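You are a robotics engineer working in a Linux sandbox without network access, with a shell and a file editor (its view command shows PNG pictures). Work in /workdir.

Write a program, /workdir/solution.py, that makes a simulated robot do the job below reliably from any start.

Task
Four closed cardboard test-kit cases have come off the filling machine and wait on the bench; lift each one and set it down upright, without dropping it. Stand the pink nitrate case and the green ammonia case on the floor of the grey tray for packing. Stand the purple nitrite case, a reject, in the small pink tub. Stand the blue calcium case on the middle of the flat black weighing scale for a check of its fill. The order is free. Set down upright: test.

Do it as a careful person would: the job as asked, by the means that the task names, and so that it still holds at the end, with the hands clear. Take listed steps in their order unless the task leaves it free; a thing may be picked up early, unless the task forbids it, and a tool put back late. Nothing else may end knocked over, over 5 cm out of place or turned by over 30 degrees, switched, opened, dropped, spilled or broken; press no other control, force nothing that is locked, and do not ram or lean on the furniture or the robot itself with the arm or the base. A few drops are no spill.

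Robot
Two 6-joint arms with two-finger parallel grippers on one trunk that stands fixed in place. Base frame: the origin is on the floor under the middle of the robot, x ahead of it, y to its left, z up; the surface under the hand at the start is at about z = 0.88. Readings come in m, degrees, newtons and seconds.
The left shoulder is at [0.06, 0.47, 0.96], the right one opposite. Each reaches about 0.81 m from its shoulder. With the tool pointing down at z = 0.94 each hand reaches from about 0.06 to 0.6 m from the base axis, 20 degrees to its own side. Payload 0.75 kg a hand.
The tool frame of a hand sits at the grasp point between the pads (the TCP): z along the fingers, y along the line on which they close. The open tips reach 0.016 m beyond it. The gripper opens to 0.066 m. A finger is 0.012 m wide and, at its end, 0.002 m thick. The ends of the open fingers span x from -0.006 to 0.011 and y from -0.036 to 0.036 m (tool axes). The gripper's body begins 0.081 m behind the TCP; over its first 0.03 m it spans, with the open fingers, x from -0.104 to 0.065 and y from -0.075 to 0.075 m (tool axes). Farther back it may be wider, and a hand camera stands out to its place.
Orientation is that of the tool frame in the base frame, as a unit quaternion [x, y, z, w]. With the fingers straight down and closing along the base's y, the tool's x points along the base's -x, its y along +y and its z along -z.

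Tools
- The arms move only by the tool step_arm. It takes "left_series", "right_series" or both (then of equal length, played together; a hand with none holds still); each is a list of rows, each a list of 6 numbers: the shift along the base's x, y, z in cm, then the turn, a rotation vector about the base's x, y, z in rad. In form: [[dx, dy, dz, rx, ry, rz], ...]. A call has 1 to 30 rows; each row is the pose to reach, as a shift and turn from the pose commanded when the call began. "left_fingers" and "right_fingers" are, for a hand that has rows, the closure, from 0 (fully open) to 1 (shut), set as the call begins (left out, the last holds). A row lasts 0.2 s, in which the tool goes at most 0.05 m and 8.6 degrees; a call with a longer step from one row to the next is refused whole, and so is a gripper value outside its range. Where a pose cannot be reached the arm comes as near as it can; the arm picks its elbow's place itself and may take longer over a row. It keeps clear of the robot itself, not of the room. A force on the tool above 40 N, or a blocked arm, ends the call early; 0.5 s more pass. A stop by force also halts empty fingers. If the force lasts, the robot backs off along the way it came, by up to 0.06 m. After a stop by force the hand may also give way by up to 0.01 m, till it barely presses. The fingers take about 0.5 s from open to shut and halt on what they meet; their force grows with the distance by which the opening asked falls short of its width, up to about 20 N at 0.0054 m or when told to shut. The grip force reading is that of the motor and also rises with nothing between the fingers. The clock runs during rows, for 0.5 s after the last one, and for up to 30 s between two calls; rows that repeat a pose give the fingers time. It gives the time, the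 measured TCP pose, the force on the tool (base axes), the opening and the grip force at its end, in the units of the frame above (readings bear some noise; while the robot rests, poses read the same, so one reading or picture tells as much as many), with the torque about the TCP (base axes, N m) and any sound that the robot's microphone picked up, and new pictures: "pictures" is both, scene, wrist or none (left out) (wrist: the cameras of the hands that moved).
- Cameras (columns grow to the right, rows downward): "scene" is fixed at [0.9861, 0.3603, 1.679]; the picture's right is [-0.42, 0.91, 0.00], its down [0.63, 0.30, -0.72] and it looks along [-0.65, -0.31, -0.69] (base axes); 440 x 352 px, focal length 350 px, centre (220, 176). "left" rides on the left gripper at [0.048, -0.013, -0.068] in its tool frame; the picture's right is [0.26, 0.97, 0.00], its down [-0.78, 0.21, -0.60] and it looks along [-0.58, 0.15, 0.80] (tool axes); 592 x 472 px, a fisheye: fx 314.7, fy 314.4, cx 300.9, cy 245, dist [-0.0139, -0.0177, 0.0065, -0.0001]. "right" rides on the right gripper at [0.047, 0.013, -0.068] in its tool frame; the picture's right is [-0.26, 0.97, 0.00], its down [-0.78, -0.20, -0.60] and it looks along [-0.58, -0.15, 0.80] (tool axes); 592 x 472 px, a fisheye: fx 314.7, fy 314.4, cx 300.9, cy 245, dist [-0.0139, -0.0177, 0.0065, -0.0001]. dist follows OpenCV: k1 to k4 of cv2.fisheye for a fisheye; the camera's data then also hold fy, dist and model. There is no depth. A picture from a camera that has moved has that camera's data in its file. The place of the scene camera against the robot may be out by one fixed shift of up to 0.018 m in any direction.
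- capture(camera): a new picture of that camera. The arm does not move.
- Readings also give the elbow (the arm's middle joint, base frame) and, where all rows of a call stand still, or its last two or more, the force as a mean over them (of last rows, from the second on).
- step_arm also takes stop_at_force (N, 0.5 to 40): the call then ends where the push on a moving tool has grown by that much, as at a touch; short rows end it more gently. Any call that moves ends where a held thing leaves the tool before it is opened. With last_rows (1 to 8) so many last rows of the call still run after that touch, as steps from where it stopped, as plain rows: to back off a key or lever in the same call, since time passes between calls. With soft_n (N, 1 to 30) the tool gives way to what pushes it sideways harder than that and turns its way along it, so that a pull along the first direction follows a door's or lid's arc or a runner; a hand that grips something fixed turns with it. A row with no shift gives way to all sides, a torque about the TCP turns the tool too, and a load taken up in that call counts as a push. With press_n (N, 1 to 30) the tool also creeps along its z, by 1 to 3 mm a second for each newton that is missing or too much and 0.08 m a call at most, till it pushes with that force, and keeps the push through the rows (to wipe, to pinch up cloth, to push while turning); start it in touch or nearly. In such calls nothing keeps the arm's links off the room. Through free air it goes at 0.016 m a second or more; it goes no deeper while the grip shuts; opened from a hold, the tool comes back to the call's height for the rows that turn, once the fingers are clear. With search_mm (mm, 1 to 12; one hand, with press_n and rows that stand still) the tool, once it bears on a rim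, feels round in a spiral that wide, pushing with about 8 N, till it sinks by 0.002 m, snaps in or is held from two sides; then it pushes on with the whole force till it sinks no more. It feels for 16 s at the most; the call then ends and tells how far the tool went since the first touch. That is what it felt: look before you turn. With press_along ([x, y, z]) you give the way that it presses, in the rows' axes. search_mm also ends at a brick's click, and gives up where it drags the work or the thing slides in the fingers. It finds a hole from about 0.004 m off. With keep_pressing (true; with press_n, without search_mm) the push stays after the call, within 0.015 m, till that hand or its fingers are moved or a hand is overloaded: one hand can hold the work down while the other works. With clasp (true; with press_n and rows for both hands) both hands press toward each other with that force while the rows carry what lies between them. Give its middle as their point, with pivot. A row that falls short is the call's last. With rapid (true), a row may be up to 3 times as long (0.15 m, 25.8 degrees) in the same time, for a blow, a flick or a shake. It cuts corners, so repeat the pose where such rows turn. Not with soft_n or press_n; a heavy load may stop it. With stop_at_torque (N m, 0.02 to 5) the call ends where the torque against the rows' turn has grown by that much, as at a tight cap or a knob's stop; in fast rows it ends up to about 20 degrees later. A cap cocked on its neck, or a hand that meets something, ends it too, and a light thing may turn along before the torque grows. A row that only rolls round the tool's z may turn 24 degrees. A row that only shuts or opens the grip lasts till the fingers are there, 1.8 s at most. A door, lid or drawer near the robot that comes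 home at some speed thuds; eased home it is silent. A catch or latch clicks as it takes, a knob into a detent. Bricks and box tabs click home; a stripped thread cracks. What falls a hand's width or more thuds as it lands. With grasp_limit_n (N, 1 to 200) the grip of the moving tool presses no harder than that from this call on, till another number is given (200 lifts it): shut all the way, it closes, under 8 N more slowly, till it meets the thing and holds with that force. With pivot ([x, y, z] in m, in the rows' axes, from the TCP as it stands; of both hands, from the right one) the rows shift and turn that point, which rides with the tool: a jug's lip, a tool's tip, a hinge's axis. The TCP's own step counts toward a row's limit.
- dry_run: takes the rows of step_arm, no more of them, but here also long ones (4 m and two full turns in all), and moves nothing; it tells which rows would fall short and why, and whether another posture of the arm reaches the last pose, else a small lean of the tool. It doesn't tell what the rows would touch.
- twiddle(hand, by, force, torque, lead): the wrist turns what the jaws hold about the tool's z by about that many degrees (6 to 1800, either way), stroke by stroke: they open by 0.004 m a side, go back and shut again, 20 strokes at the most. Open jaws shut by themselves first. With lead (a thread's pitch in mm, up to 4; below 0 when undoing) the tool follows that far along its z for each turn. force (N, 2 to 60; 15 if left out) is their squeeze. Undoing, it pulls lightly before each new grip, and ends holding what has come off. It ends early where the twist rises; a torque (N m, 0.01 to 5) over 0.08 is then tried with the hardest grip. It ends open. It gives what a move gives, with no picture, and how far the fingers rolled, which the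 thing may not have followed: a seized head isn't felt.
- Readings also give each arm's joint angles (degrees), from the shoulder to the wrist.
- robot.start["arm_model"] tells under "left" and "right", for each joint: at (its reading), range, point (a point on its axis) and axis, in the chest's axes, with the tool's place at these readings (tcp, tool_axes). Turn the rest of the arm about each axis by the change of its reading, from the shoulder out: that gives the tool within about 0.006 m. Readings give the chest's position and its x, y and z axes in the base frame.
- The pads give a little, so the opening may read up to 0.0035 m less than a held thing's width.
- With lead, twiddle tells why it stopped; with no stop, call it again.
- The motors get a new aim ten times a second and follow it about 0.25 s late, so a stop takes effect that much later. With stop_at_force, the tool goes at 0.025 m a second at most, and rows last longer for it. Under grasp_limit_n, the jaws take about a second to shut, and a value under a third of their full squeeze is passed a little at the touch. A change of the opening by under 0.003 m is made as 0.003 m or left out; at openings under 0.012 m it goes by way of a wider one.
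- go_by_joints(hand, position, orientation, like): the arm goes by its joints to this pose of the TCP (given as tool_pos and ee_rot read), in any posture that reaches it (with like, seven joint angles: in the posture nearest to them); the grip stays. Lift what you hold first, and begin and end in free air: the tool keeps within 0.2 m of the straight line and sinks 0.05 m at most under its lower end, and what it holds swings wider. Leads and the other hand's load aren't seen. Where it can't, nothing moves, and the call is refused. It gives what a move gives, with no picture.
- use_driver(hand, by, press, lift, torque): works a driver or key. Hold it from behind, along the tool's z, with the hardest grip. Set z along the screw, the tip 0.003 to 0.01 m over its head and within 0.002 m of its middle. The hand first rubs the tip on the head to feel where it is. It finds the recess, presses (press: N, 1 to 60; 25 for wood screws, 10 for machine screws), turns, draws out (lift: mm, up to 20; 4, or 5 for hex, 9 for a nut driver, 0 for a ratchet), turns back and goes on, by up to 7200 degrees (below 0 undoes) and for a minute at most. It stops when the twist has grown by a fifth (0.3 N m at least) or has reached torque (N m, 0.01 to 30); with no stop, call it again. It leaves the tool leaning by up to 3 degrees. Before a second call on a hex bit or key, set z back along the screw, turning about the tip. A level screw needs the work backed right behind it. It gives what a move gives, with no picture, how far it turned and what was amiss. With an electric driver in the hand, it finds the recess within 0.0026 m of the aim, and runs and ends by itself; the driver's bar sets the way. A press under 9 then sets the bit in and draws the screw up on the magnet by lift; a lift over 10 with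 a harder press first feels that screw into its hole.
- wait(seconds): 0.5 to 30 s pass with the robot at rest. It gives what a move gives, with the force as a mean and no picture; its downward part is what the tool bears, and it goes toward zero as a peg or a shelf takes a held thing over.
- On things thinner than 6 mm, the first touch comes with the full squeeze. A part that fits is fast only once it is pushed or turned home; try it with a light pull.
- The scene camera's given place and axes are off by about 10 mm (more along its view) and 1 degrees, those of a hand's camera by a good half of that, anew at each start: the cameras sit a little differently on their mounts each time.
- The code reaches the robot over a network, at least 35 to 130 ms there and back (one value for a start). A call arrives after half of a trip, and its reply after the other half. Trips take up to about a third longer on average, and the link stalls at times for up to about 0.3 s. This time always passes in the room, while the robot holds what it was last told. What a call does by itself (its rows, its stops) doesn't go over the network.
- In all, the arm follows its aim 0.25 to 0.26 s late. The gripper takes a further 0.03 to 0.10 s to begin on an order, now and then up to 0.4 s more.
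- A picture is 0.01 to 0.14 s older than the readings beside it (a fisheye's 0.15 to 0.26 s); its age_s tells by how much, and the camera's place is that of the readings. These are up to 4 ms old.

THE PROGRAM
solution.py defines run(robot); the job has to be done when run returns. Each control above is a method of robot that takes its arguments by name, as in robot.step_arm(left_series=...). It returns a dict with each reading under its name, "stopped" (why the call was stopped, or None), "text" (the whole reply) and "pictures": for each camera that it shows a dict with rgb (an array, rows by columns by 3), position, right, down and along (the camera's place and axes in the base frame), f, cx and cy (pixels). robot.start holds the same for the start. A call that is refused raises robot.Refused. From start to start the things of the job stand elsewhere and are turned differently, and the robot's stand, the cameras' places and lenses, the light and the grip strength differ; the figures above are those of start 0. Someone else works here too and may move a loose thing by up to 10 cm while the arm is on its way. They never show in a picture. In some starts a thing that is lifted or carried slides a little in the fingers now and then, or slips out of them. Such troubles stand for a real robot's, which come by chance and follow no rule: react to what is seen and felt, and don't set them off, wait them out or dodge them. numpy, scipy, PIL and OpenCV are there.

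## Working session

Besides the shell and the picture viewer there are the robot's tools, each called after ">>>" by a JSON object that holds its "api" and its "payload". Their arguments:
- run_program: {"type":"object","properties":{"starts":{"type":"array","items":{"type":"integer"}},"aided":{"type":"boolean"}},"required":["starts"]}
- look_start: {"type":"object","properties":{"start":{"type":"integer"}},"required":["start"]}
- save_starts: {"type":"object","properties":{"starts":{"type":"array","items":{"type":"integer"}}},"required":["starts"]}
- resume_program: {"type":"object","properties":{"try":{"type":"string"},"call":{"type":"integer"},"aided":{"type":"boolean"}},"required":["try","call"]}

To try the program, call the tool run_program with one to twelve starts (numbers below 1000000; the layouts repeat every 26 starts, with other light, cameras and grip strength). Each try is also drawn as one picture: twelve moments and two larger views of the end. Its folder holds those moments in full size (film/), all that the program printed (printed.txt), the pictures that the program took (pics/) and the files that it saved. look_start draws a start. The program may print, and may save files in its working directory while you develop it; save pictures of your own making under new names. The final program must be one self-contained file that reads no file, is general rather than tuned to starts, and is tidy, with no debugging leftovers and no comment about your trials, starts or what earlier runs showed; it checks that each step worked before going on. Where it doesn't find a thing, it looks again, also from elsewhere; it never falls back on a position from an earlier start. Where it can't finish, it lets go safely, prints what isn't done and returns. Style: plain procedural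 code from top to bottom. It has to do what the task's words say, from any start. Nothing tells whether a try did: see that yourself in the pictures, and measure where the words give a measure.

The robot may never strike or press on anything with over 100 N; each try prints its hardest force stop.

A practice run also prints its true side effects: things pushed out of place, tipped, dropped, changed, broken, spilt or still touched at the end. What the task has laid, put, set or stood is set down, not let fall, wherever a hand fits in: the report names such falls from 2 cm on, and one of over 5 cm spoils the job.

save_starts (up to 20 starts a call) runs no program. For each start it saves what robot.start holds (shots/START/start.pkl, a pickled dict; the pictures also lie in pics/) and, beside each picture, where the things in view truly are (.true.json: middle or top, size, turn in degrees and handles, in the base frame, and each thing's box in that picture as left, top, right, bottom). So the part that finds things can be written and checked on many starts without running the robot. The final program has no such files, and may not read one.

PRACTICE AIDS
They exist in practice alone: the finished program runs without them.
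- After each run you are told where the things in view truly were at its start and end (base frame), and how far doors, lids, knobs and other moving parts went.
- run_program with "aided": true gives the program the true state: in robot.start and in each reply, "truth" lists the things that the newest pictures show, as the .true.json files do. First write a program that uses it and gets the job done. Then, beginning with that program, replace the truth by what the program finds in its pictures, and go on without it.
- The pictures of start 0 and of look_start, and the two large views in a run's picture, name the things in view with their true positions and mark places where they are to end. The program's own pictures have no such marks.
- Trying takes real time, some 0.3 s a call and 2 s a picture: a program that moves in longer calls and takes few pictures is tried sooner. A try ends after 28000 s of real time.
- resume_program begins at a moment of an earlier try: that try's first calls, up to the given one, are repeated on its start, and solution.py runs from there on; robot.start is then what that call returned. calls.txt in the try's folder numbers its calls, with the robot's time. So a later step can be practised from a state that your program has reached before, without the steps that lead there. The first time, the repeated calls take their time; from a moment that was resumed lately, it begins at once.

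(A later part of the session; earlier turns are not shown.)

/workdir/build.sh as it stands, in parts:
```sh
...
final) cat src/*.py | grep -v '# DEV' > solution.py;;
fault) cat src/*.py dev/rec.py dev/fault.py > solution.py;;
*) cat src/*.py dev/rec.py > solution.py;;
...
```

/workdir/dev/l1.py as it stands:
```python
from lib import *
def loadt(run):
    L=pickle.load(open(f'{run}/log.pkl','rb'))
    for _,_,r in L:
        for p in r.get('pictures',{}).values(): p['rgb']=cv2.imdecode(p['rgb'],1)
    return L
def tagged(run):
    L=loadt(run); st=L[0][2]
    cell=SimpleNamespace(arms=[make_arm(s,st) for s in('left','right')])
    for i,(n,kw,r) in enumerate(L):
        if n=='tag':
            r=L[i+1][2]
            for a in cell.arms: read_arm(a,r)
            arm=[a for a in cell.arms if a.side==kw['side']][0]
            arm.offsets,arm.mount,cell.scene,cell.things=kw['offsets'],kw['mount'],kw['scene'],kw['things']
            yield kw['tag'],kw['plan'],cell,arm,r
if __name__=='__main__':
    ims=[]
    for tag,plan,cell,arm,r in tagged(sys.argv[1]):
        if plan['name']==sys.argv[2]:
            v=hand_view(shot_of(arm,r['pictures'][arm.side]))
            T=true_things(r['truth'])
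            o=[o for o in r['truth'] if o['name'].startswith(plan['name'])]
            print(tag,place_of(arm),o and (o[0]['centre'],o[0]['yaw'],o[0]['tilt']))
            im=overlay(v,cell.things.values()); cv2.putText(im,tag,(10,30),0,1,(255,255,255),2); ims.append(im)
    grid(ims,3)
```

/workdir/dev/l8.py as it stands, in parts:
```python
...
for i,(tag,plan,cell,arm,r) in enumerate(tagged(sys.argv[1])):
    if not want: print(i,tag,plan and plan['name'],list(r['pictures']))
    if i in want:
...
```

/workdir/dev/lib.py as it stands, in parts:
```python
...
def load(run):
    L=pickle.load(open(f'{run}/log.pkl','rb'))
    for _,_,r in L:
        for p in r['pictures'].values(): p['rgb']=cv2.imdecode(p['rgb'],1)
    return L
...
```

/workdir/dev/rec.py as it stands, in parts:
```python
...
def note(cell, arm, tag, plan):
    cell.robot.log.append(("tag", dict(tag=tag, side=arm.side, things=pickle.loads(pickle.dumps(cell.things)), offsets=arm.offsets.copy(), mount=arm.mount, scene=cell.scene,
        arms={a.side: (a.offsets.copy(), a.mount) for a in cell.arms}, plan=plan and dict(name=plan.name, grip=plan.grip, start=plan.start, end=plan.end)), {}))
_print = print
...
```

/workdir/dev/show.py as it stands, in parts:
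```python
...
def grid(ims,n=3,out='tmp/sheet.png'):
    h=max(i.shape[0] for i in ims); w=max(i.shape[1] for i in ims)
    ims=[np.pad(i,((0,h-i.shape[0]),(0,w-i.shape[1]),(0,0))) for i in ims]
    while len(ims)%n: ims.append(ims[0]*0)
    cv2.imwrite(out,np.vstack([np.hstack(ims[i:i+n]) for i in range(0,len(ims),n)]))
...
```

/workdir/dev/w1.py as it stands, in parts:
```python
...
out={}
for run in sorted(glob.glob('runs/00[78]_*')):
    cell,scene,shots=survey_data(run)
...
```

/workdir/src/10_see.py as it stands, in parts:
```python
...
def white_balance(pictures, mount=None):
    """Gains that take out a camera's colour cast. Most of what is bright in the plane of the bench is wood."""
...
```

>>> {"api": "run_program", "payload": {"starts": [135,136,137,138,139,140]}}

```text
start 135: the program ran to its end; ended at 445 s after 210 calls; force stops 0; side effects: none; picture: runs/010_start135/film.png
truly, at the start (base frame, m): nitrate test kit middle [0.29, -0.339, 0.94], turned 16.0 degrees; grey tray top [0.383, -0.05, 0.883], turned 81.0 degrees; ammonia test kit middle [0.298, 0.215, 0.94], turned -49.0 degrees; nitrite test kit middle [0.352, 0.33, 0.94], turned -37.0 degrees; pink tub top [0.45, 0.2, 0.883], turned -180.0 degrees; calcium test kit middle [0.479, -0.309, 0.94], turned 130.0 degrees; bench scale pan top [0.622, -0.05, 0.898], turned 90.0 degrees; grey tray middle [0.383, -0.05, 0.93], turned 81.0 degrees; pink tub middle [0.45, 0.2, 0.92], turned -180.0 degrees; pencil middle [0.53, -0.22, 0.884], turned 95.0 degrees; drill driver direction switch middle [0.622, 0.238, 1.044], slid to -0.005 (shut -0.005, open 0.005); assembly bench second drawer middle [0.445, 0.195, 0.768], slid to 0.0 (shut 0.0, open 0.34); drill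 driver middle [0.628, 0.244, 1.02], turned -15.0 degrees; drill driver trigger middle [0.634, 0.264, 1.033], slid to -0.0 (shut 0.0, open 0.008); assembly bench third drawer middle [0.445, -0.295, 0.768], slid to 0.0 (shut 0.0, open 0.34); bench scale middle [0.64, -0.05, 0.889], turned 90.0 degrees
truly, at the end (base frame, m): nitrate test kit middle [0.373, -0.124, 0.944], turned -8.0 degrees; ammonia test kit middle [0.392, 0.006, 0.944], turned -19.0 degrees; nitrite test kit middle [0.451, 0.198, 0.944], turned 0.0 degrees; calcium test kit middle [0.617, -0.049, 0.958], turned -130.0 degrees; pink tub middle [0.451, 0.2, 0.92], turned 180.0 degrees; drill driver chuck middle [0.652, 0.332, 1.08], turned to 0.0 degrees (shut 0.0, open 360.0); drill driver direction switch middle [0.622, 0.238, 1.044], slid to -0.005 (shut -0.005, open 0.005); drill driver trigger middle [0.634, 0.264, 1.033], slid to -0.0 (shut 0.0, open 0.008); drill driver middle [0.628, 0.244, 1.02], turned -15.0 degrees
truly, parts that move: drill driver direction switch slides from -5 (shut) to 5 (open) mm: -5 at the start, -5 to -5 on the way, -5 at the end; assembly bench second drawer slides from 0 (shut) to 340 (open) mm: 0 at the start, 0 to 0 on the way, 0 at the end; drill driver trigger slides from 0 (shut) to 8 (open) mm: -0 at the start, -0 to -0 on the way, -0 at the end; assembly bench third drawer slides from 0 (shut) to 340 (open) mm: 0 at the start, 0 to 0 on the way, 0 at the end; drill driver chuck turns from 0 (shut) to 360 (open) degrees: 0 at the start, 0 to 0 on the way, 0 at the end; bench scale tare button slides from 0 (shut) to 2 (open) mm: -0 at the start, -0 to -0 on the way, -0 at the end; spare ball valve handle turns from 0 (shut) to 90 (open) degrees: 0 at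 the start, 0 to 0 on the way, 0 at the end; drill driver battery release button slides from 0 (shut) to 4 (open) mm: -0 at the start, -0 to -0 on the way, -0 at the end

start 136: the program ran to its end; ended at 518 s after 245 calls; force stops 0; side effects: none; picture: runs/010_start136/film.png
truly, at the start (base frame, m): nitrate test kit middle [0.307, -0.312, 0.94], turned 9.0 degrees; grey tray top [0.412, -0.079, 0.883], turned -89.0 degrees; ammonia test kit middle [0.314, 0.168, 0.94], turned 106.0 degrees; nitrite test kit middle [0.284, 0.4, 0.94], turned 178.0 degrees; pink tub top [0.466, 0.191, 0.883], turned 172.0 degrees; calcium test kit middle [0.426, -0.348, 0.94], turned -161.0 degrees; bench scale pan top [0.622, -0.05, 0.898], turned 90.0 degrees; grey tray middle [0.412, -0.079, 0.93], turned -89.0 degrees; pink tub middle [0.466, 0.191, 0.92], turned 172.0 degrees; drill driver direction switch middle [0.622, 0.238, 1.044], slid to -0.005 (shut -0.005, open 0.005); assembly bench second drawer middle [0.445, 0.195, 0.768], slid to 0.0 (shut 0.0, open 0.34); pencil middle [0.53, -0.22, 0.884], turned 95.0 degrees; drill driver middle [0.628, 0.244, 1.02], turned -15.0 degrees; drill driver trigger middle [0.634, 0.264, 1.033], slid to -0.0 (shut 0.0, open 0.008); drill battery middle [0.633, 0.262, 0.905], turned -15.0 degrees; drill driver chuck middle [0.652, 0.332, 1.08], turned to 0.0 degrees (shut 0.0, open 360.0)
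truly, at the end (base frame, m): nitrate test kit middle [0.417, -0.139, 0.944], turned 1.0 degrees; ammonia test kit middle [0.413, -0.023, 0.944], turned 141.0 degrees; nitrite test kit middle [0.466, 0.186, 0.944], turned 171.0 degrees; pink tub top [0.468, 0.19, 0.883], turned 171.0 degrees; calcium test kit middle [0.623, -0.048, 0.958], turned -140.0 degrees; pink tub middle [0.468, 0.19, 0.92], turned 171.0 degrees; drill driver chuck middle [0.652, 0.332, 1.08], turned to 0.0 degrees (shut 0.0, open 360.0); drill driver direction switch middle [0.622, 0.238, 1.044], slid to -0.005 (shut -0.005, open 0.005); drill driver trigger middle [0.634, 0.264, 1.033], slid to -0.0 (shut 0.0, open 0.008); drill driver middle [0.628, 0.244, 1.02], turned -15.0 degrees; grey tray middle [0.413, -0.079, 0.93], turned -89.0 degrees
truly, parts that move: drill driver direction switch slides from -5 (shut) to 5 (open) mm: -5 at the start, -5 to -5 on the way, -5 at the end; assembly bench second drawer slides from 0 (shut) to 340 (open) mm: 0 at the start, 0 to 0 on the way, 0 at the end; drill driver trigger slides from 0 (shut) to 8 (open) mm: -0 at the start, -0 to -0 on the way, -0 at the end; drill driver chuck turns from 0 (shut) to 360 (open) degrees: 0 at the start, 0 to 0 on the way, 0 at the end; drill driver battery release button slides from 0 (shut) to 4 (open) mm: -0 at the start, -0 to -0 on the way, -0 at the end; assembly bench third drawer slides from 0 (shut) to 340 (open) mm: 0 at the start, 0 to 0 on the way, 0 at the end; bench scale tare button slides from 0 (shut) to 2 (open) mm: -0 at the start, -0 to -0 on the way, -0 at the end; moisture meter power switch turns from -7 (shut) to 7 (open) degrees: -7 at the start, -7 to -7 on the way, -7 at the end

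start 137: the program ran to its end; ended at 558 s after 275 calls; force stops 0; side effects: none; picture: runs/010_start137/film.png
truly, at the start (base frame, m): nitrate test kit middle [0.307, -0.295, 0.94], turned 120.0 degrees; grey tray top [0.331, -0.077, 0.883], turned 93.0 degrees; ammonia test kit middle [0.297, 0.185, 0.94], turned 36.0 degrees; nitrite test kit middle [0.359, 0.358, 0.94], turned -15.0 degrees; pink tub top [0.45, 0.2, 0.883], turned -180.0 degrees; calcium test kit middle [0.451, -0.393, 0.94], turned -159.0 degrees; bench scale pan top [0.622, -0.05, 0.898], turned 90.0 degrees; grey tray middle [0.331, -0.077, 0.93], turned 93.0 degrees; pink tub middle [0.45, 0.2, 0.92], turned -180.0 degrees; pencil middle [0.53, -0.22, 0.884], turned 95.0 degrees; drill driver direction switch middle [0.621, 0.238, 1.044], slid to -0.005 (shut -0.005, open 0.005); assembly bench second drawer middle [0.445, 0.195, 0.768], slid to 0.0 (shut 0.0, open 0.34); drill driver middle [0.628, 0.244, 1.02], turned -15.0 degrees; drill driver trigger middle [0.634, 0.265, 1.033], slid to -0.0 (shut 0.0, open 0.008); assembly bench third drawer middle [0.445, -0.295, 0.768], slid to 0.0 (shut 0.0, open 0.34); bench scale middle [0.64, -0.05, 0.889], turned 90.0 degrees
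truly, at the end (base frame, m): nitrate test kit middle [0.339, -0.136, 0.944], turned 4.0 degrees; grey tray top [0.331, -0.077, 0.883], turned 93.0 degrees; ammonia test kit middle [0.325, -0.018, 0.944], turned -86.0 degrees; nitrite test kit middle [0.453, 0.2, 0.944], turned 0.0 degrees; calcium test kit middle [0.624, -0.046, 0.958], turned -110.0 degrees; bench scale pan top [0.622, -0.05, 0.898], turned 90.0 degrees; pink tub middle [0.451, 0.2, 0.92], turned 180.0 degrees; grey tray middle [0.331, -0.077, 0.93], turned 93.0 degrees; drill driver direction switch middle [0.621, 0.238, 1.044], slid to -0.005 (shut -0.005, open 0.005); drill driver chuck middle [0.652, 0.332, 1.08], turned to 0.0 degrees (shut 0.0, open 360.0); drill driver trigger middle [0.634, 0.265, 1.033], slid to -0.0 (shut 0.0, open 0.008); drill driver middle [0.628, 0.244, 1.02], turned -15.0 degrees
truly, parts that move: drill driver direction switch slides from -5 (shut) to 5 (open) mm: -5 at the start, -5 to -5 on the way, -5 at the end; assembly bench second drawer slides from 0 (shut) to 340 (open) mm: 0 at the start, 0 to 0 on the way, 0 at the end; drill driver trigger slides from 0 (shut) to 8 (open) mm: -0 at the start, -0 to -0 on the way, -0 at the end; assembly bench third drawer slides from 0 (shut) to 340 (open) mm: 0 at the start, 0 to 0 on the way, 0 at the end; drill driver chuck turns from 0 (shut) to 360 (open) degrees: 0 at the start, 0 to 0 on the way, 0 at the end; drill driver battery release button slides from 0 (shut) to 4 (open) mm: -0 at the start, -0 to -0 on the way, -0 at the end; assembly bench fourth drawer slides from 0 (shut) to 340 (open) mm: 0 at the start, 0 to 0 on the way, 0 at the end; spare ball valve handle turns from 0 (shut) to 90 (open) degrees: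 0 at the start, 0 to 0 on the way, 0 at the end

start 138: the program ran to its end; ended at 525 s after 256 calls; force stops 0; side effects: none; picture: runs/010_start138/film.png
truly, at the start (base frame, m): nitrate test kit middle [0.4, -0.359, 0.94], turned -35.0 degrees; grey tray top [0.421, -0.08, 0.883], turned 88.0 degrees; ammonia test kit middle [0.35, 0.17, 0.94], turned 90.0 degrees; nitrite test kit middle [0.434, 0.336, 0.94], turned 177.0 degrees; pink tub top [0.5, 0.2, 0.883], turned -180.0 degrees; calcium test kit middle [0.529, -0.413, 0.94], turned -64.0 degrees; bench scale pan top [0.672, -0.05, 0.898], turned 90.0 degrees; grey tray middle [0.421, -0.08, 0.93], turned 88.0 degrees; pink tub middle [0.5, 0.2, 0.92], turned -180.0 degrees; pencil middle [0.58, -0.22, 0.884], turned 95.0 degrees; assembly bench second drawer middle [0.495, 0.195, 0.768], slid to 0.0 (shut 0.0, open 0.34); drill driver direction switch middle [0.671, 0.238, 1.044], slid to -0.005 (shut -0.005, open 0.005); drill driver middle [0.678, 0.244, 1.02], turned -15.0 degrees; assembly bench third drawer middle [0.495, -0.295, 0.768], slid to 0.0 (shut 0.0, open 0.34)
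truly, at the end (base frame, m): nitrate test kit middle [0.419, -0.138, 0.944], turned -3.0 degrees; ammonia test kit middle [0.404, -0.021, 0.944], turned 107.0 degrees; nitrite test kit middle [0.5, 0.2, 0.944], turned -179.0 degrees; calcium test kit middle [0.674, -0.053, 0.958], turned 48.0 degrees; bench scale pan top [0.672, -0.05, 0.898], turned 90.0 degrees; pink tub middle [0.501, 0.2, 0.92], turned 180.0 degrees; grey tray middle [0.421, -0.08, 0.93], turned 88.0 degrees
truly, parts that move: assembly bench second drawer slides from 0 (shut) to 340 (open) mm: 0 at the start, 0 to 0 on the way, 0 at the end; drill driver direction switch slides from -5 (shut) to 5 (open) mm: -5 at the start, -5 to -5 on the way, -5 at the end; assembly bench third drawer slides from 0 (shut) to 340 (open) mm: 0 at the start, 0 to 0 on the way, 0 at the end; drill driver chuck turns from 0 (shut) to 360 (open) degrees: 0 at the start, 0 to 0 on the way, 0 at the end; drill driver trigger slides from 0 (shut) to 8 (open) mm: -0 at the start, -0 to -0 on the way, -0 at the end; spare ball valve handle turns from 0 (shut) to 90 (open) degrees: 0 at the start, 0 to 0 on the way, 0 at the end; assembly bench fourth drawer slides from 0 (shut) to 340 (open) mm: 0 at the start, 0 to 0 on the way, 0 at the end; drill driver battery release button slides from 0 (shut) to 4 (open) mm: -0 at the start, -0 to -0 on the way, -0 at the end

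start 139: the program ran to its end; ended at 461 s after 216 calls; force stops 0; side effects: none; picture: runs/010_start139/film.png
truly, at the start (base frame, m): nitrate test kit middle [0.315, -0.288, 0.94], turned -45.0 degrees; grey tray top [0.391, -0.008, 0.883], turned 88.0 degrees; ammonia test kit middle [0.302, 0.265, 0.94], turned 106.0 degrees; nitrite test kit middle [0.304, 0.383, 0.94], turned 129.0 degrees; pink tub top [0.462, 0.258, 0.883], turned -92.0 degrees; calcium test kit middle [0.446, -0.243, 0.94], turned -163.0 degrees; bench scale pan top [0.622, 0.0, 0.898], turned 90.0 degrees; grey tray middle [0.391, -0.008, 0.93], turned 88.0 degrees; pink tub middle [0.462, 0.258, 0.92], turned -92.0 degrees; drill driver direction switch middle [0.622, 0.288, 1.044], slid to -0.005 (shut -0.005, open 0.005); pencil middle [0.53, -0.17, 0.884], turned 95.0 degrees; drill driver middle [0.628, 0.294, 1.02], turned -15.0 degrees; assembly bench second drawer middle [0.445, 0.245, 0.768], slid to 0.0 (shut 0.0, open 0.34); drill driver trigger middle [0.634, 0.314, 1.033], slid to -0.0 (shut 0.0, open 0.008); assembly bench third drawer middle [0.445, -0.245, 0.768], slid to 0.0 (shut 0.0, open 0.34); drill driver chuck middle [0.652, 0.382, 1.08], turned to 0.0 degrees (shut 0.0, open 360.0)
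truly, at the end (base frame, m): nitrate test kit middle [0.395, -0.065, 0.944], turned -3.0 degrees; grey tray top [0.391, -0.008, 0.883], turned 88.0 degrees; ammonia test kit middle [0.395, 0.049, 0.944], turned 148.0 degrees; nitrite test kit middle [0.466, 0.257, 0.944], turned 88.0 degrees; pink tub top [0.462, 0.258, 0.883], turned -92.0 degrees; calcium test kit middle [0.619, 0.0, 0.958], turned -121.0 degrees; bench scale pan top [0.622, 0.0, 0.898], turned 90.0 degrees; pink tub middle [0.462, 0.258, 0.92], turned -92.0 degrees; drill driver direction switch middle [0.622, 0.288, 1.044], slid to -0.005 (shut -0.005, open 0.005); drill driver chuck middle [0.652, 0.382, 1.08], turned to 0.0 degrees (shut 0.0, open 360.0); drill driver middle [0.628, 0.294, 1.02], turned -15.0 degrees; drill driver trigger middle [0.634, 0.314, 1.033], slid to -0.0 (shut 0.0, open 0.008)
truly, parts that move: drill driver direction switch slides from -5 (shut) to 5 (open) mm: -5 at the start, -5 to -5 on the way, -5 at the end; assembly bench second drawer slides from 0 (shut) to 340 (open) mm: 0 at the start, 0 to 0 on the way, 0 at the end; drill driver trigger slides from 0 (shut) to 8 (open) mm: -0 at the start, -0 to -0 on the way, -0 at the end; assembly bench third drawer slides from 0 (shut) to 340 (open) mm: 0 at the start, 0 to 0 on the way, 0 at the end; drill driver chuck turns from 0 (shut) to 360 (open) degrees: 0 at the start, 0 to 0 on the way, 0 at the end; assembly bench fourth drawer slides from 0 (shut) to 340 (open) mm: 0 at the start, 0 to 0 on the way, 0 at the end; bench scale tare button slides from 0 (shut) to 2 (open) mm: -0 at the start, -0 to -0 on the way, -0 at the end; spare ball valve handle turns from 0 (shut) to 90 (open) degrees: 0 at the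 start, 0 to 0 on the way, 0 at the end

start 140: the program ran to its end; ended at 418 s after 198 calls; force stops 0; side effects: none; picture: runs/010_start140/film.png
truly, at the start (base frame, m): nitrate test kit middle [0.324, -0.333, 0.94], turned -34.0 degrees; grey tray top [0.4, 0.0, 0.883], turned 90.0 degrees; ammonia test kit middle [0.306, 0.239, 0.94], turned 90.0 degrees; nitrite test kit middle [0.302, 0.427, 0.94], turned -16.0 degrees; pink tub top [0.441, 0.27, 0.883], turned 91.0 degrees; calcium test kit middle [0.444, -0.205, 0.94], turned -170.0 degrees; bench scale pan top [0.622, 0.0, 0.898], turned 90.0 degrees; pink tub middle [0.441, 0.27, 0.92], turned 91.0 degrees; grey tray middle [0.4, 0.0, 0.93], turned 90.0 degrees; drill driver direction switch middle [0.621, 0.288, 1.044], slid to -0.005 (shut -0.005, open 0.005); drill driver middle [0.628, 0.294, 1.02], turned -15.0 degrees; pencil middle [0.53, -0.17, 0.884], turned 95.0 degrees; drill driver trigger middle [0.634, 0.315, 1.033], slid to -0.0 (shut 0.0, open 0.008); assembly bench second drawer middle [0.445, 0.245, 0.768], slid to 0.0 (shut 0.0, open 0.34); drill battery middle [0.633, 0.312, 0.905], turned -15.0 degrees; drill driver chuck middle [0.652, 0.382, 1.08], turned to 0.0 degrees (shut 0.0, open 360.0)
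truly, at the end (base frame, m): nitrate test kit middle [0.405, -0.059, 0.944], turned 0.0 degrees; grey tray top [0.401, 0.0, 0.883], turned 90.0 degrees; ammonia test kit middle [0.401, 0.06, 0.944], turned 159.0 degrees; nitrite test kit middle [0.442, 0.271, 0.944], turned -89.0 degrees; pink tub top [0.441, 0.27, 0.883], turned 91.0 degrees; calcium test kit middle [0.621, 0.003, 0.958], turned -130.0 degrees; bench scale pan top [0.622, 0.0, 0.898], turned 90.0 degrees; pink tub middle [0.441, 0.27, 0.92], turned 91.0 degrees; drill driver direction switch middle [0.621, 0.288, 1.044], slid to -0.005 (shut -0.005, open 0.005); drill driver middle [0.628, 0.294, 1.02], turned -15.0 degrees; drill driver chuck middle [0.652, 0.382, 1.08], turned to 0.0 degrees (shut 0.0, open 360.0); drill driver trigger middle [0.634, 0.315, 1.033], slid to -0.0 (shut 0.0, open 0.008)
truly, parts that move: drill driver direction switch slides from -5 (shut) to 5 (open) mm: -5 at the start, -5 to -5 on the way, -5 at the end; drill driver trigger slides from 0 (shut) to 8 (open) mm: -0 at the start, -0 to -0 on the way, -0 at the end; assembly bench second drawer slides from 0 (shut) to 340 (open) mm: 0 at the start, 0 to 0 on the way, 0 at the end; drill driver chuck turns from 0 (shut) to 360 (open) degrees: 0 at the start, 0 to 0 on the way, 0 at the end; assembly bench third drawer slides from 0 (shut) to 340 (open) mm: 0 at the start, 0 to 0 on the way, 0 at the end; assembly bench fourth drawer slides from 0 (shut) to 340 (open) mm: 0 at the start, 0 to 0 on the way, 0 at the end; spare ball valve handle turns from 0 (shut) to 90 (open) degrees: 0 at the start, 0 to 0 on the way, 0 at the end; bench scale tare button slides from 0 (shut) to 2 (open) mm: -0 at the start, -0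 to -0 on the way, -0 at the end
```

```bash
cd /workdir; python3 dev/sum.py runs/010_*; cat runs/010_*/printed.txt
```

```text
start135 calcium/r1.8 nitrate/r0.4 calcium/r2.4 ammonia/l0.6 nitrite/l0.7 ammonia/l0.8 gaps [1, 2, 3, 2] low [24, 8, 21, 21]
       FAULT kind slip_low
       FAULT slip at [ 0.48  -0.306  0.993 -0.862  0.789]
       FAILED False 0.0
       LOOK AGAIN {'calcium'} None
       FAULT kind goal_carry
       FAULT stale tray [-0.013 -0.035  0.   ] true [ 0.383 -0.046  0.88 ] []
       MOVED {'tray'} {'tray': np.float64(0.07142857142857142)}
       LOOK AGAIN {'tray'} nitrate
       FAULT kind None
       grip [43.2 18.3 23.6] 10 0.05 45.0
       grip [43.5 19.7 22.6] 10 0.05 45.0
       grip [55.5 28.5 19.7] 1 0.14 9.0
       FAULT kind other
       FAULT stale tray [-0.046  0.012  0.   ] true [ 0.383 -0.046  0.88 ] ['nitrate']
       grip calcium plan [55. 28. 22.] [[43.0, 18.0, 24.0], [44.0, 20.0, 23.0], [56.0, 28.0, 20.0]]
       MOVED {'nitrate', 'tray'} {'nitrate': np.float64(0.0), 'tray': np.float64(0.0273972602739726)}
       FAILED False 0.066
       LOOK AGAIN {'ammonia', 'nitrate', 'tray'} None
       FAULT kind None
       FAULT kind slide
       FAULT slide
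       grip ammonia plan [30. 28.  0.] [[30.0, 28.0, 1.0], [31.0, 22.0, 1.0], [31.0, 22.0, 1.0]]
start136 nitrate/r0.5 calcium/r1.8 nitrite/l0.6 nitrite/l0.7 calcium/r2.8 ammonia/l1.2 ammonia/l1.7 gaps [2, 4, 0, 3] low [21, 24, 2, 18]
       FAULT kind goal_carry
       FAULT stale tray [-0.03  -0.008  0.   ] true [ 0.411 -0.078  0.88 ] []
       MOVED {'tray'} {'tray': np.float64(0.0)}
       LOOK AGAIN {'tray'} nitrate
       FAULT kind other
       FAULT stale nitrite [0.051 0.005 0.   ] true [0.282 0.404 0.88 ] []
       MOVED {'nitrite'} {'nitrite': np.float64(0.0)}
       FAILED False 0.0659
       LOOK AGAIN {'calcium', 'nitrite'} None
       FAULT kind goal_before
       FAULT stale tub [-0.005 -0.023  0.   ] true [0.465 0.192 0.88 ] []
       MOVED {'tub'} {'tub': np.float64(0.14754098360655737)}
       FAILED False 0.0659
       LOOK AGAIN {'tub', 'nitrite'} None
       FAULT kind None
       MOVED {'tub'} {'tub': np.float64(0.5714285714285714)}
       LOOK AGAIN {'tub'} None
       FAULT kind None
       FAULT kind slip_low
       FAULT slip at [ 0.312  0.173  0.985 -1.282  0.482]
       FAILED False 0.0
       LOOK AGAIN {'ammonia'} None
       FAULT kind None
start137 calcium/r1.5 nitrate/r0.5 calcium/r1.6 nitrite/l0.6 ammonia/l0.8 ammonia/l0.8 nitrite/l0.7 gaps [20, 19, 21, 21, 23] low [23, 2, 1, 2, 4, 3]
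       FAULT kind slip_low
       FAULT slip at [ 0.43  -0.399  0.989  0.369  0.662]
       FAILED False 0.0
       LOOK AGAIN {'calcium'} None
       FAULT kind goal_low
       FAULT stale tray [ 0.012 -0.086  0.   ] true [ 0.332 -0.074  0.88 ] ['nitrate']
       MOVED {'tray'} {'tray': np.float64(0.10526315789473684)}
       LOOK AGAIN {'tray'} nitrate
       FAULT kind None
       FAULT kind case
       FAULT stale nitrite [0.066 0.022 0.   ] true [0.362 0.362 0.88 ] []
       MOVED {'nitrite'} {'nitrite': np.float64(0.0)}
       FAILED False 0.0659
       LOOK AGAIN {'nitrite'} None
       FAULT kind goal_carry
       FAULT stale tray [ 0.042 -0.058  0.   ] true [ 0.332 -0.074  0.88 ] ['nitrate']
       MOVED {'nitrate', 'tray'} {'nitrate': np.float64(0.0), 'tray': np.float64(0.0)}
       LOOK AGAIN {'nitrate', 'tray'} ammonia
       FAULT kind None
       FAULT kind None
start138 nitrate/r0.4 nitrate/r0.5 calcium/r1.5 nitrite/l0.8 ammonia/l1.3 ammonia/l2.2 gaps [1, 3, 23, 19] low [21, 16, 10, 4, 4]
       FAULT kind goal_before
       FAULT stale tray [-0.054  0.008  0.   ] true [ 0.424 -0.079  0.88 ] []
       MOVED {'tray'} {'tray': np.float64(0.023809523809523808)}
       FAILED False 0.066
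       LOOK AGAIN {'nitrate', 'tray'} None
       FAULT kind None
       FAULT kind goal_carry
       FAULT stale scale [-0.017  0.041  0.   ] true [ 0.696 -0.045  0.88 ] []
       MOVED {'scale'} {'scale': np.float64(0.0)}
       LOOK AGAIN {'scale'} calcium
       FAULT kind goal_low
       FAULT stale tub [-0.013  0.028  0.   ] true [0.503 0.204 0.88 ] ['nitrite']
       MOVED {'tub'} {'tub': np.float64(0.0)}
       LOOK AGAIN {'tub'} nitrite
       FAULT kind slip_low
       FAULT slip at [ 0.351  0.173  0.985 -1.559  0.589]
       FAILED False 0.0
       LOOK AGAIN {'ammonia'} None
       FAULT kind None
start139 nitrate/r0.5 calcium/r1.6 nitrite/l0.7 nitrite/l0.7 ammonia/l1.9 ammonia/l0.7 gaps [112, 2, 2, 4] low [23, 24, 23, 18]
       FAULT kind slip_set
       FAULT slip at [ 0.394 -0.07   0.996 -0.025  0.349]
       FAILED True 0.0
       LOOK AGAIN {'nitrate'} None
       FAULT kind goal_carry
       FAULT stale scale [-0.004 -0.098  0.   ] true [ 0.645 -0.     0.88 ] []
       MOVED {'scale'} {'scale': np.float64(0.03125)}
       LOOK AGAIN {'scale'} calcium
       FAULT kind other
       FAULT stale tray [0.015 0.022 0.   ] true [ 0.394 -0.008  0.88 ] ['nitrate']
       MOVED {'nitrate', 'tray'} {'nitrate': np.float64(0.0), 'tray': np.float64(0.0)}
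       FAILED False 0.0659
       LOOK AGAIN {'nitrite', 'nitrate', 'tray'} None
       FAULT kind None
       FAULT kind case
       FAULT stale ammonia [ 0.047 -0.018  0.   ] true [0.304 0.266 0.88 ] []
       MOVED {'ammonia'} {'ammonia': np.float64(0.04)}
       FAILED False 0.0659
       LOOK AGAIN {'ammonia'} None
       FAULT kind None
start140 nitrate/r0.5 nitrite/l0.6 calcium/r2.6 ammonia/l0.7 gaps [21, 24, 0, 25] low [20, 0, 2, 84, 2]
       FAULT kind goal_low
       FAULT stale tray [-0.025 -0.004  0.   ] true [0.399 0.002 0.88 ] ['nitrate']
       MOVED {'tray'} {'tray': np.float64(0.09433962264150944)}
       LOOK AGAIN {'tray'} nitrate
       FAULT kind other
       FAULT none for nitrate
       FAULT kind slip_set
       FAULT slip at [ 0.609 -0.013  0.997  0.867  0.876]
       FAILED True 0.0
       LOOK AGAIN {'calcium'} None
       FAULT kind goal_carry
       FAULT stale tray [-0.006 -0.072  0.   ] true [0.399 0.003 0.88 ] ['nitrate']
       MOVED {'nitrate', 'tray'} {'nitrate': np.float64(0.07142857142857142), 'tray': np.float64(0.046153846153846156
       LOOK AGAIN {'nitrate', 'tray'} ammonia
```

```bash
cd /workdir; cat > dev/d1.py <<'EOF'
from l1 import *
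ims=[]
for run in sorted(glob.glob('runs/00[78]_*')):
    L=pickle.load(open(f'{run}/log.pkl','rb'))
    P=[r['pictures']['scene'] for n,kw,r in L if 'scene' in r.get('pictures',{})]
    a,b=[cv2.GaussianBlur(cv2.imdecode(p['rgb'],1).astype(np.float32),(0,0),1)+10 for p in (P[0],P[-1])]
    d=np.log(b/a); d-=np.median(d,(0,1)); d=np.clip(np.abs(d).max(2)*2-0.3,0,1)
    im=np.uint8(0.6*(b[...,::-1]-10)); im[...,2]=np.maximum(im[...,2],255*d); im[...,0]=np.maximum(im[...,0],255*d)
    im=cv2.resize(im,(330,264),interpolation=cv2.INTER_AREA); cv2.putText(im,run[-3:],(5,20),0,.6,(255,255,255),1); ims.append(im)
grid(ims,6)
EOF
python3 dev/d1.py; cat dev/l8.py
```

```text
from l1 import *
ims=[]
want=[int(a) for a in sys.argv[2:]]
for i,(tag,plan,cell,arm,r) in enumerate(tagged(sys.argv[1])):
    if not want: print(i,tag,plan and plan['name'],list(r['pictures']))
    if i in want:
        vs=[hand_view(shot_of(a,r['pictures'][a.side])) for a in cell.arms if a.side in r['pictures']]
        if 'scene' in r['pictures']: vs.append(scene_view(cell,r['pictures']['scene']))
        for v in vs:
            im=overlay(v,cell.things.values(),1 if hasattr(v,'arm') else 592/440); cv2.putText(im,f'{i} {tag}',(10,30),0,1,(255,255,255),2); ims.append(cv2.resize(im,(592,472)))
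if ims: grid(ims,3)
```

View /workdir/tmp/sheet.png

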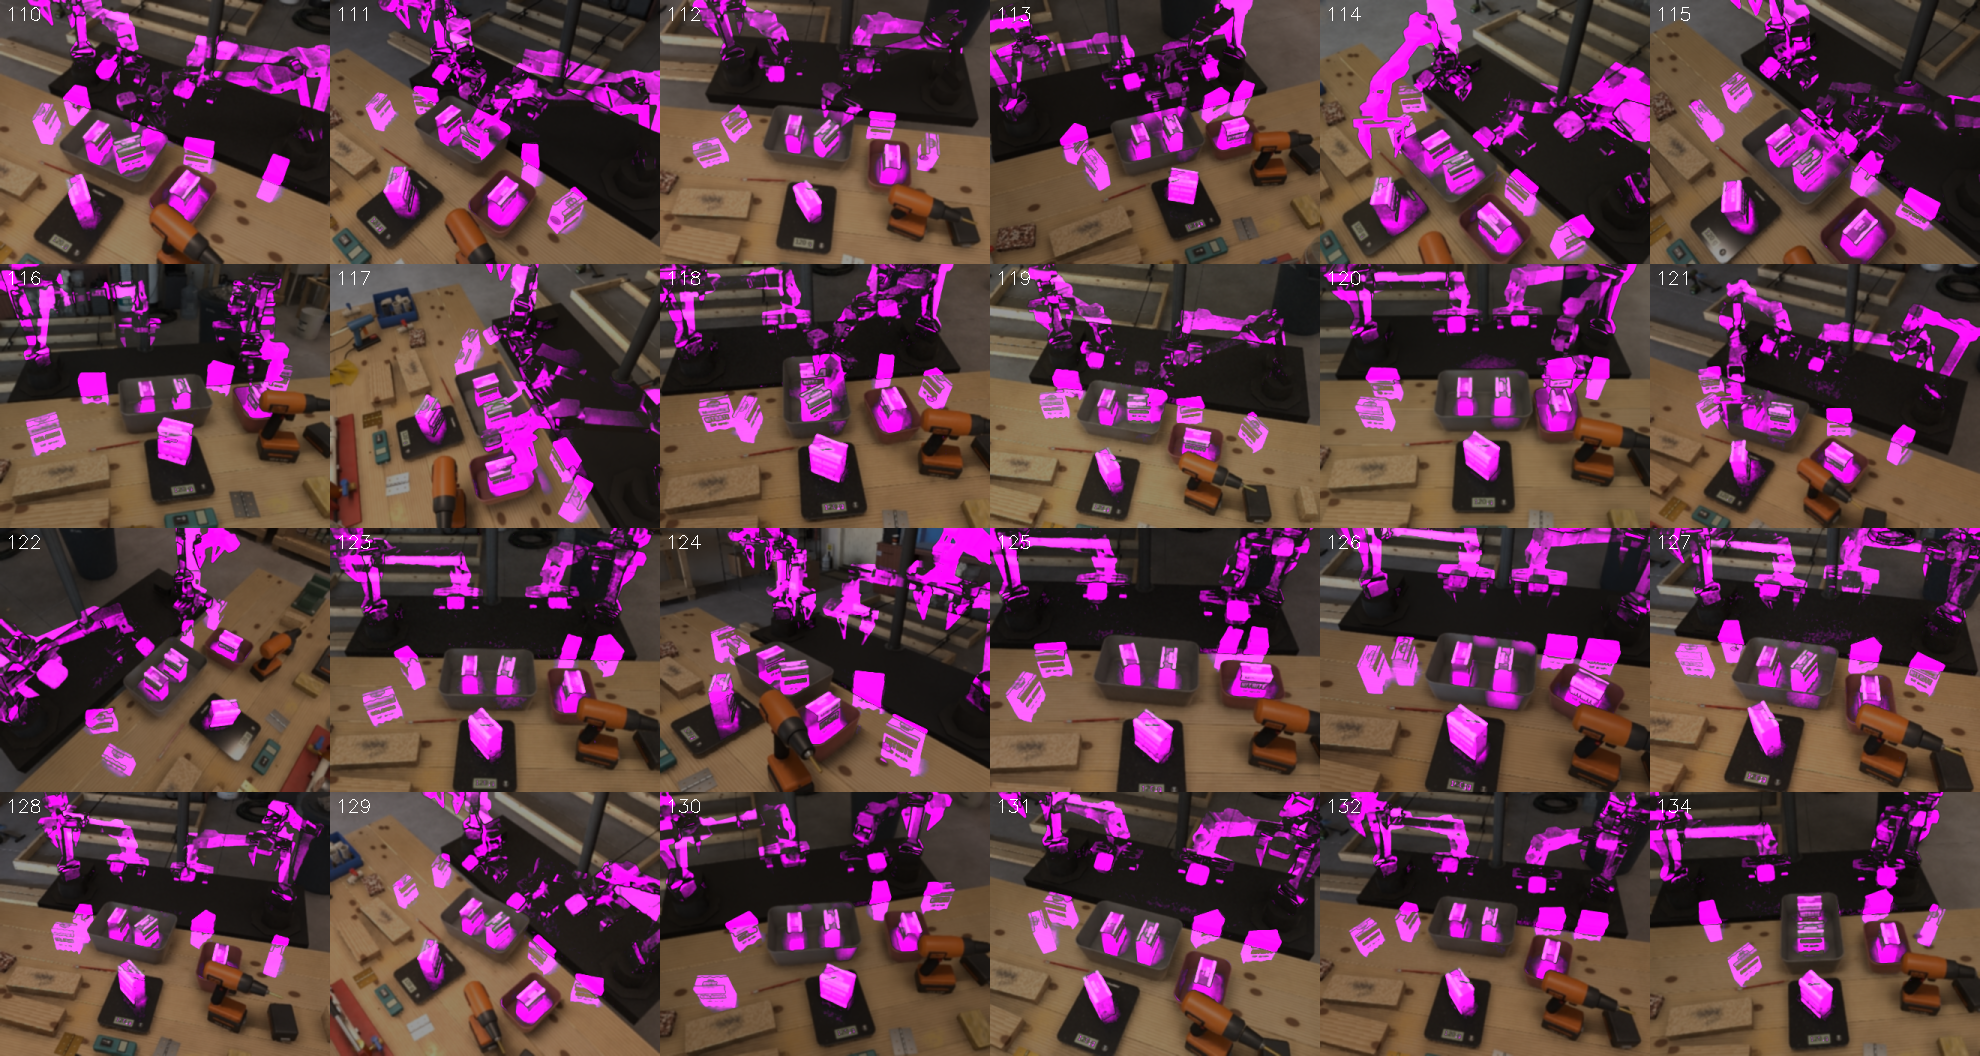

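```bash
cd /workdir; python3 - <<'EOF'
p='dev/l1.py'; s=open(p).read()
s=s.replace("            yield kw['tag']","""            for a in cell.arms:
                if 'arms' in kw:
                    a.offsets,a.mount,*g=kw['arms'][a.side]
                    if g: a.gains=g[0]
                if not hasattr(a,'gains'): a.gains=white_balance([q['pictures'][a.side] for _,_,q in L[:16] if a.side in q.get('pictures',{})],a.mount)
            if not hasattr(cell.scene,'gains'): cell.scene.gains=white_balance([st['pictures']['scene']])
            yield kw['tag']""")
open(p,'w').write(s)
p='dev/rec.py'; s=open(p).read()
s=s.replace("(a.offsets.copy(), a.mount) for","(a.offsets.copy(), a.mount, a.gains) for")
open(p,'w').write(s)
EOF
python3 dev/l8.py runs/010_start135 | grep calcium | tr '\n' ';'; grep -n -A45 'calcium right 2.4' runs/010_start135/debug.txt | cut -c1-150 | grep -v found | head -40
```

```text
0 pre calcium ['scene', 'right'];1 pre calcium ['scene', 'right'];12 pre calcium ['scene', 'right'];13 pre calcium ['scene', 'right'];14 load calcium ['scene', 'right', 'left'];15 load calcium ['scene', 'right', 'left'];16 load calcium ['scene', 'right', 'left'];17 back calcium ['scene', 'right'];47:calcium right 2.4 [0.96  0.028 0.022] [ 0.476 -0.306  0.88   5.488] [ 0.619 -0.047  0.898  0.879] False
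48-  close in 1.0 107
49-  close in 0.96 113
50-  closed 0.0444
51-   grip [43.2 18.3 23.6] 10 0.05 45.0
52-   spot False 0.2 [ 0.619 -0.046  0.898  0.874]
53-   grip [43.5 19.7 22.6] 10 0.05 45.0
54-   spot False 0.2 [ 0.619 -0.046  0.898  0.876]
55-   down gap 7.7 lag 0.0 f 0.5
56-   eased gap 7.7 f 0.5
57-   grip [55.5 28.5 19.7] 1 0.14 9.0
58-   down gap 4.1 lag 0.0 f 1.0
59-   down gap 1.1 lag 0.0 f 1.5
60-   down gap 0.9 lag 4.8 f 2.5
61-   down gap 0.7 lag 9.6 f 3.2
62-   eased gap 1.5 f -8.0
63-  FAULT kind other
64-  FAULT stale tray [-0.046  0.012  0.   ] true [ 0.383 -0.046  0.88 ] ['nitrate']
65-ammonia left 0.6 [0.349 0.028 0.   ] [0.297 0.218 0.88  5.445] [0.346 0.025 0.883 6.134] False
66-   MOVED {'nitrate', 'tray'} {'nitrate': np.float64(0.0), 'tray': np.float64(0.0273972602739726)}
67-  FAILED False 0.066
68-  LOOK AGAIN {'ammonia', 'nitrate', 'tray'} None
72-  FAULT kind None
73-nitrite left 0.7 [0.349 0.028 0.   ] [0.351 0.334 0.88  5.639] [0.449 0.203 0.883 0.001] False
74-  close in 0.99 158
75-  close in 0.94 162
76-  closed 0.0444
77-   grip [19.8 29.1 -1.6] 5 0.87 126.0
78-   spot False 0.6 [0.449 0.202 0.883 0.004]
79-   grip [19.8 29.3 -1.6] 3 0.9 126.0
80-   spot False 0.6 [0.45  0.203 0.883 0.009]
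81-   down gap 92.4 lag 0.0 f 7.4
82-   down gap 47.8 lag 0.0 f 4.5
83-   down gap 29.1 lag 0.0 f 3.6
84-   down gap 21.1 lag 0.0 f 6.0
85-   eased gap 21.1 f 6.0
86-   grip [19.6 29.1 -1.6] 3 0.86 126.0
87-   down gap 13.2 lag 0.0 f 6.4
88-   down gap 7.4 lag 0.0 f 4.9
89-   down gap 3.0 lag 0.0 f 6.0
```

```bash
cd /workdir; python3 dev/l8.py runs/010_start135 14 15
```

```text
(no output)
```

View /workdir/tmp/sheet.png

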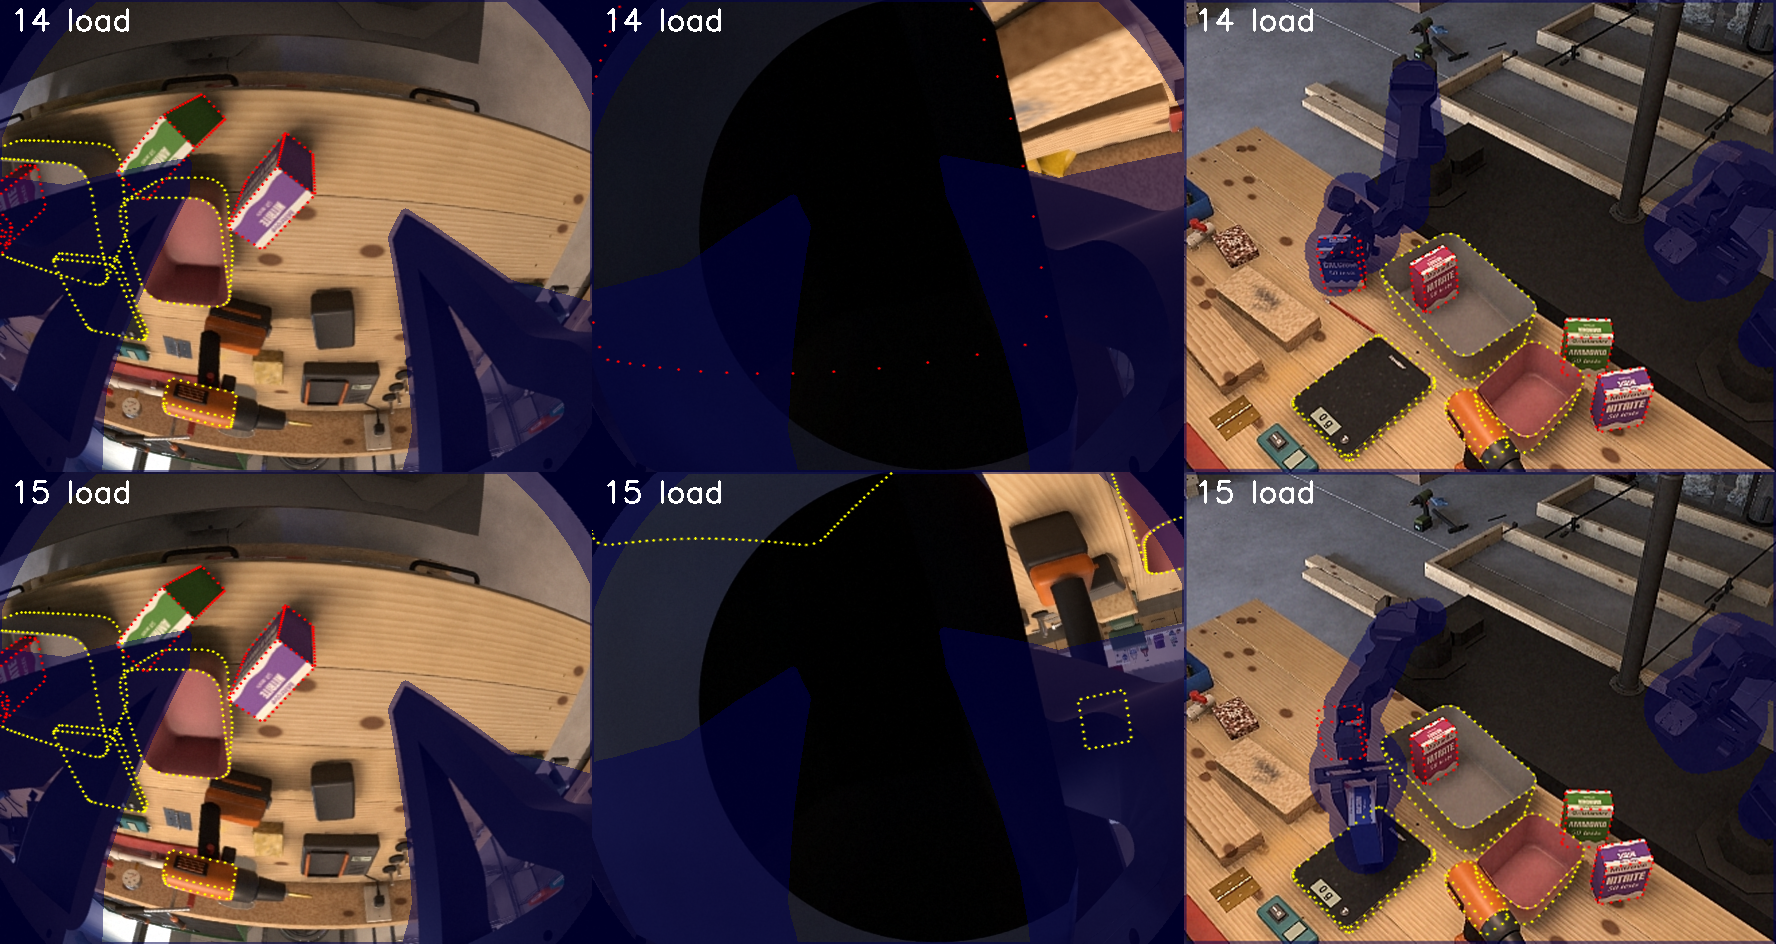

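```bash
cd /workdir; grep -v found runs/008_start130/debug.txt | cut -c1-120 | awk '/^(nitr|amm|calc)/{n++} n==3'; python3 dev/l8.py runs/008_start130 | sed -n 13,19p | tr '\n' ';'
```

```text
ammonia left 0.5 [0.436 0.028 0.   ] [0.292 0.249 0.88  6.108] [0.395 0.034 0.883 6.136] False
  close in 1.0 148
  close in 0.95 144
  closed 0.0443
   grip [25.6 28.7  0.1] 5 0.9 100.0
   spot False 0.4 [0.395 0.034 0.883 6.135]
   grip [25.6 28.6  0.1] 5 0.9 99.0
   spot False 0.4 [0.395 0.035 0.883 6.136]
   down gap 65.3 lag 0.0 f 6.1
   down gap 34.0 lag 0.0 f 4.0
   down gap 16.8 lag 0.0 f 2.8
   eased gap 16.8 f 2.8
   grip [25.5 28.7  0.2] 3 0.86 100.0
   down gap 13.4 lag 0.0 f 2.5
   down gap 8.7 lag 0.0 f -5.2
   down gap 8.9 lag 5.2 f 1.4
   down gap 8.9 lag 10.2 f 1.9
   down gap 7.6 lag 13.9 f 1.4
   eased gap 12.0 f -6.6
12 pre ammonia ['scene', 'left'];13 pre ammonia ['scene', 'left'];14 load ammonia ['scene', 'right', 'left'];15 load ammonia ['scene', 'right', 'left'];16 load ammonia ['scene', 'right', 'left'];17 back ammonia ['scene', 'left'];18 pre nitrite ['scene', 'left'];
```

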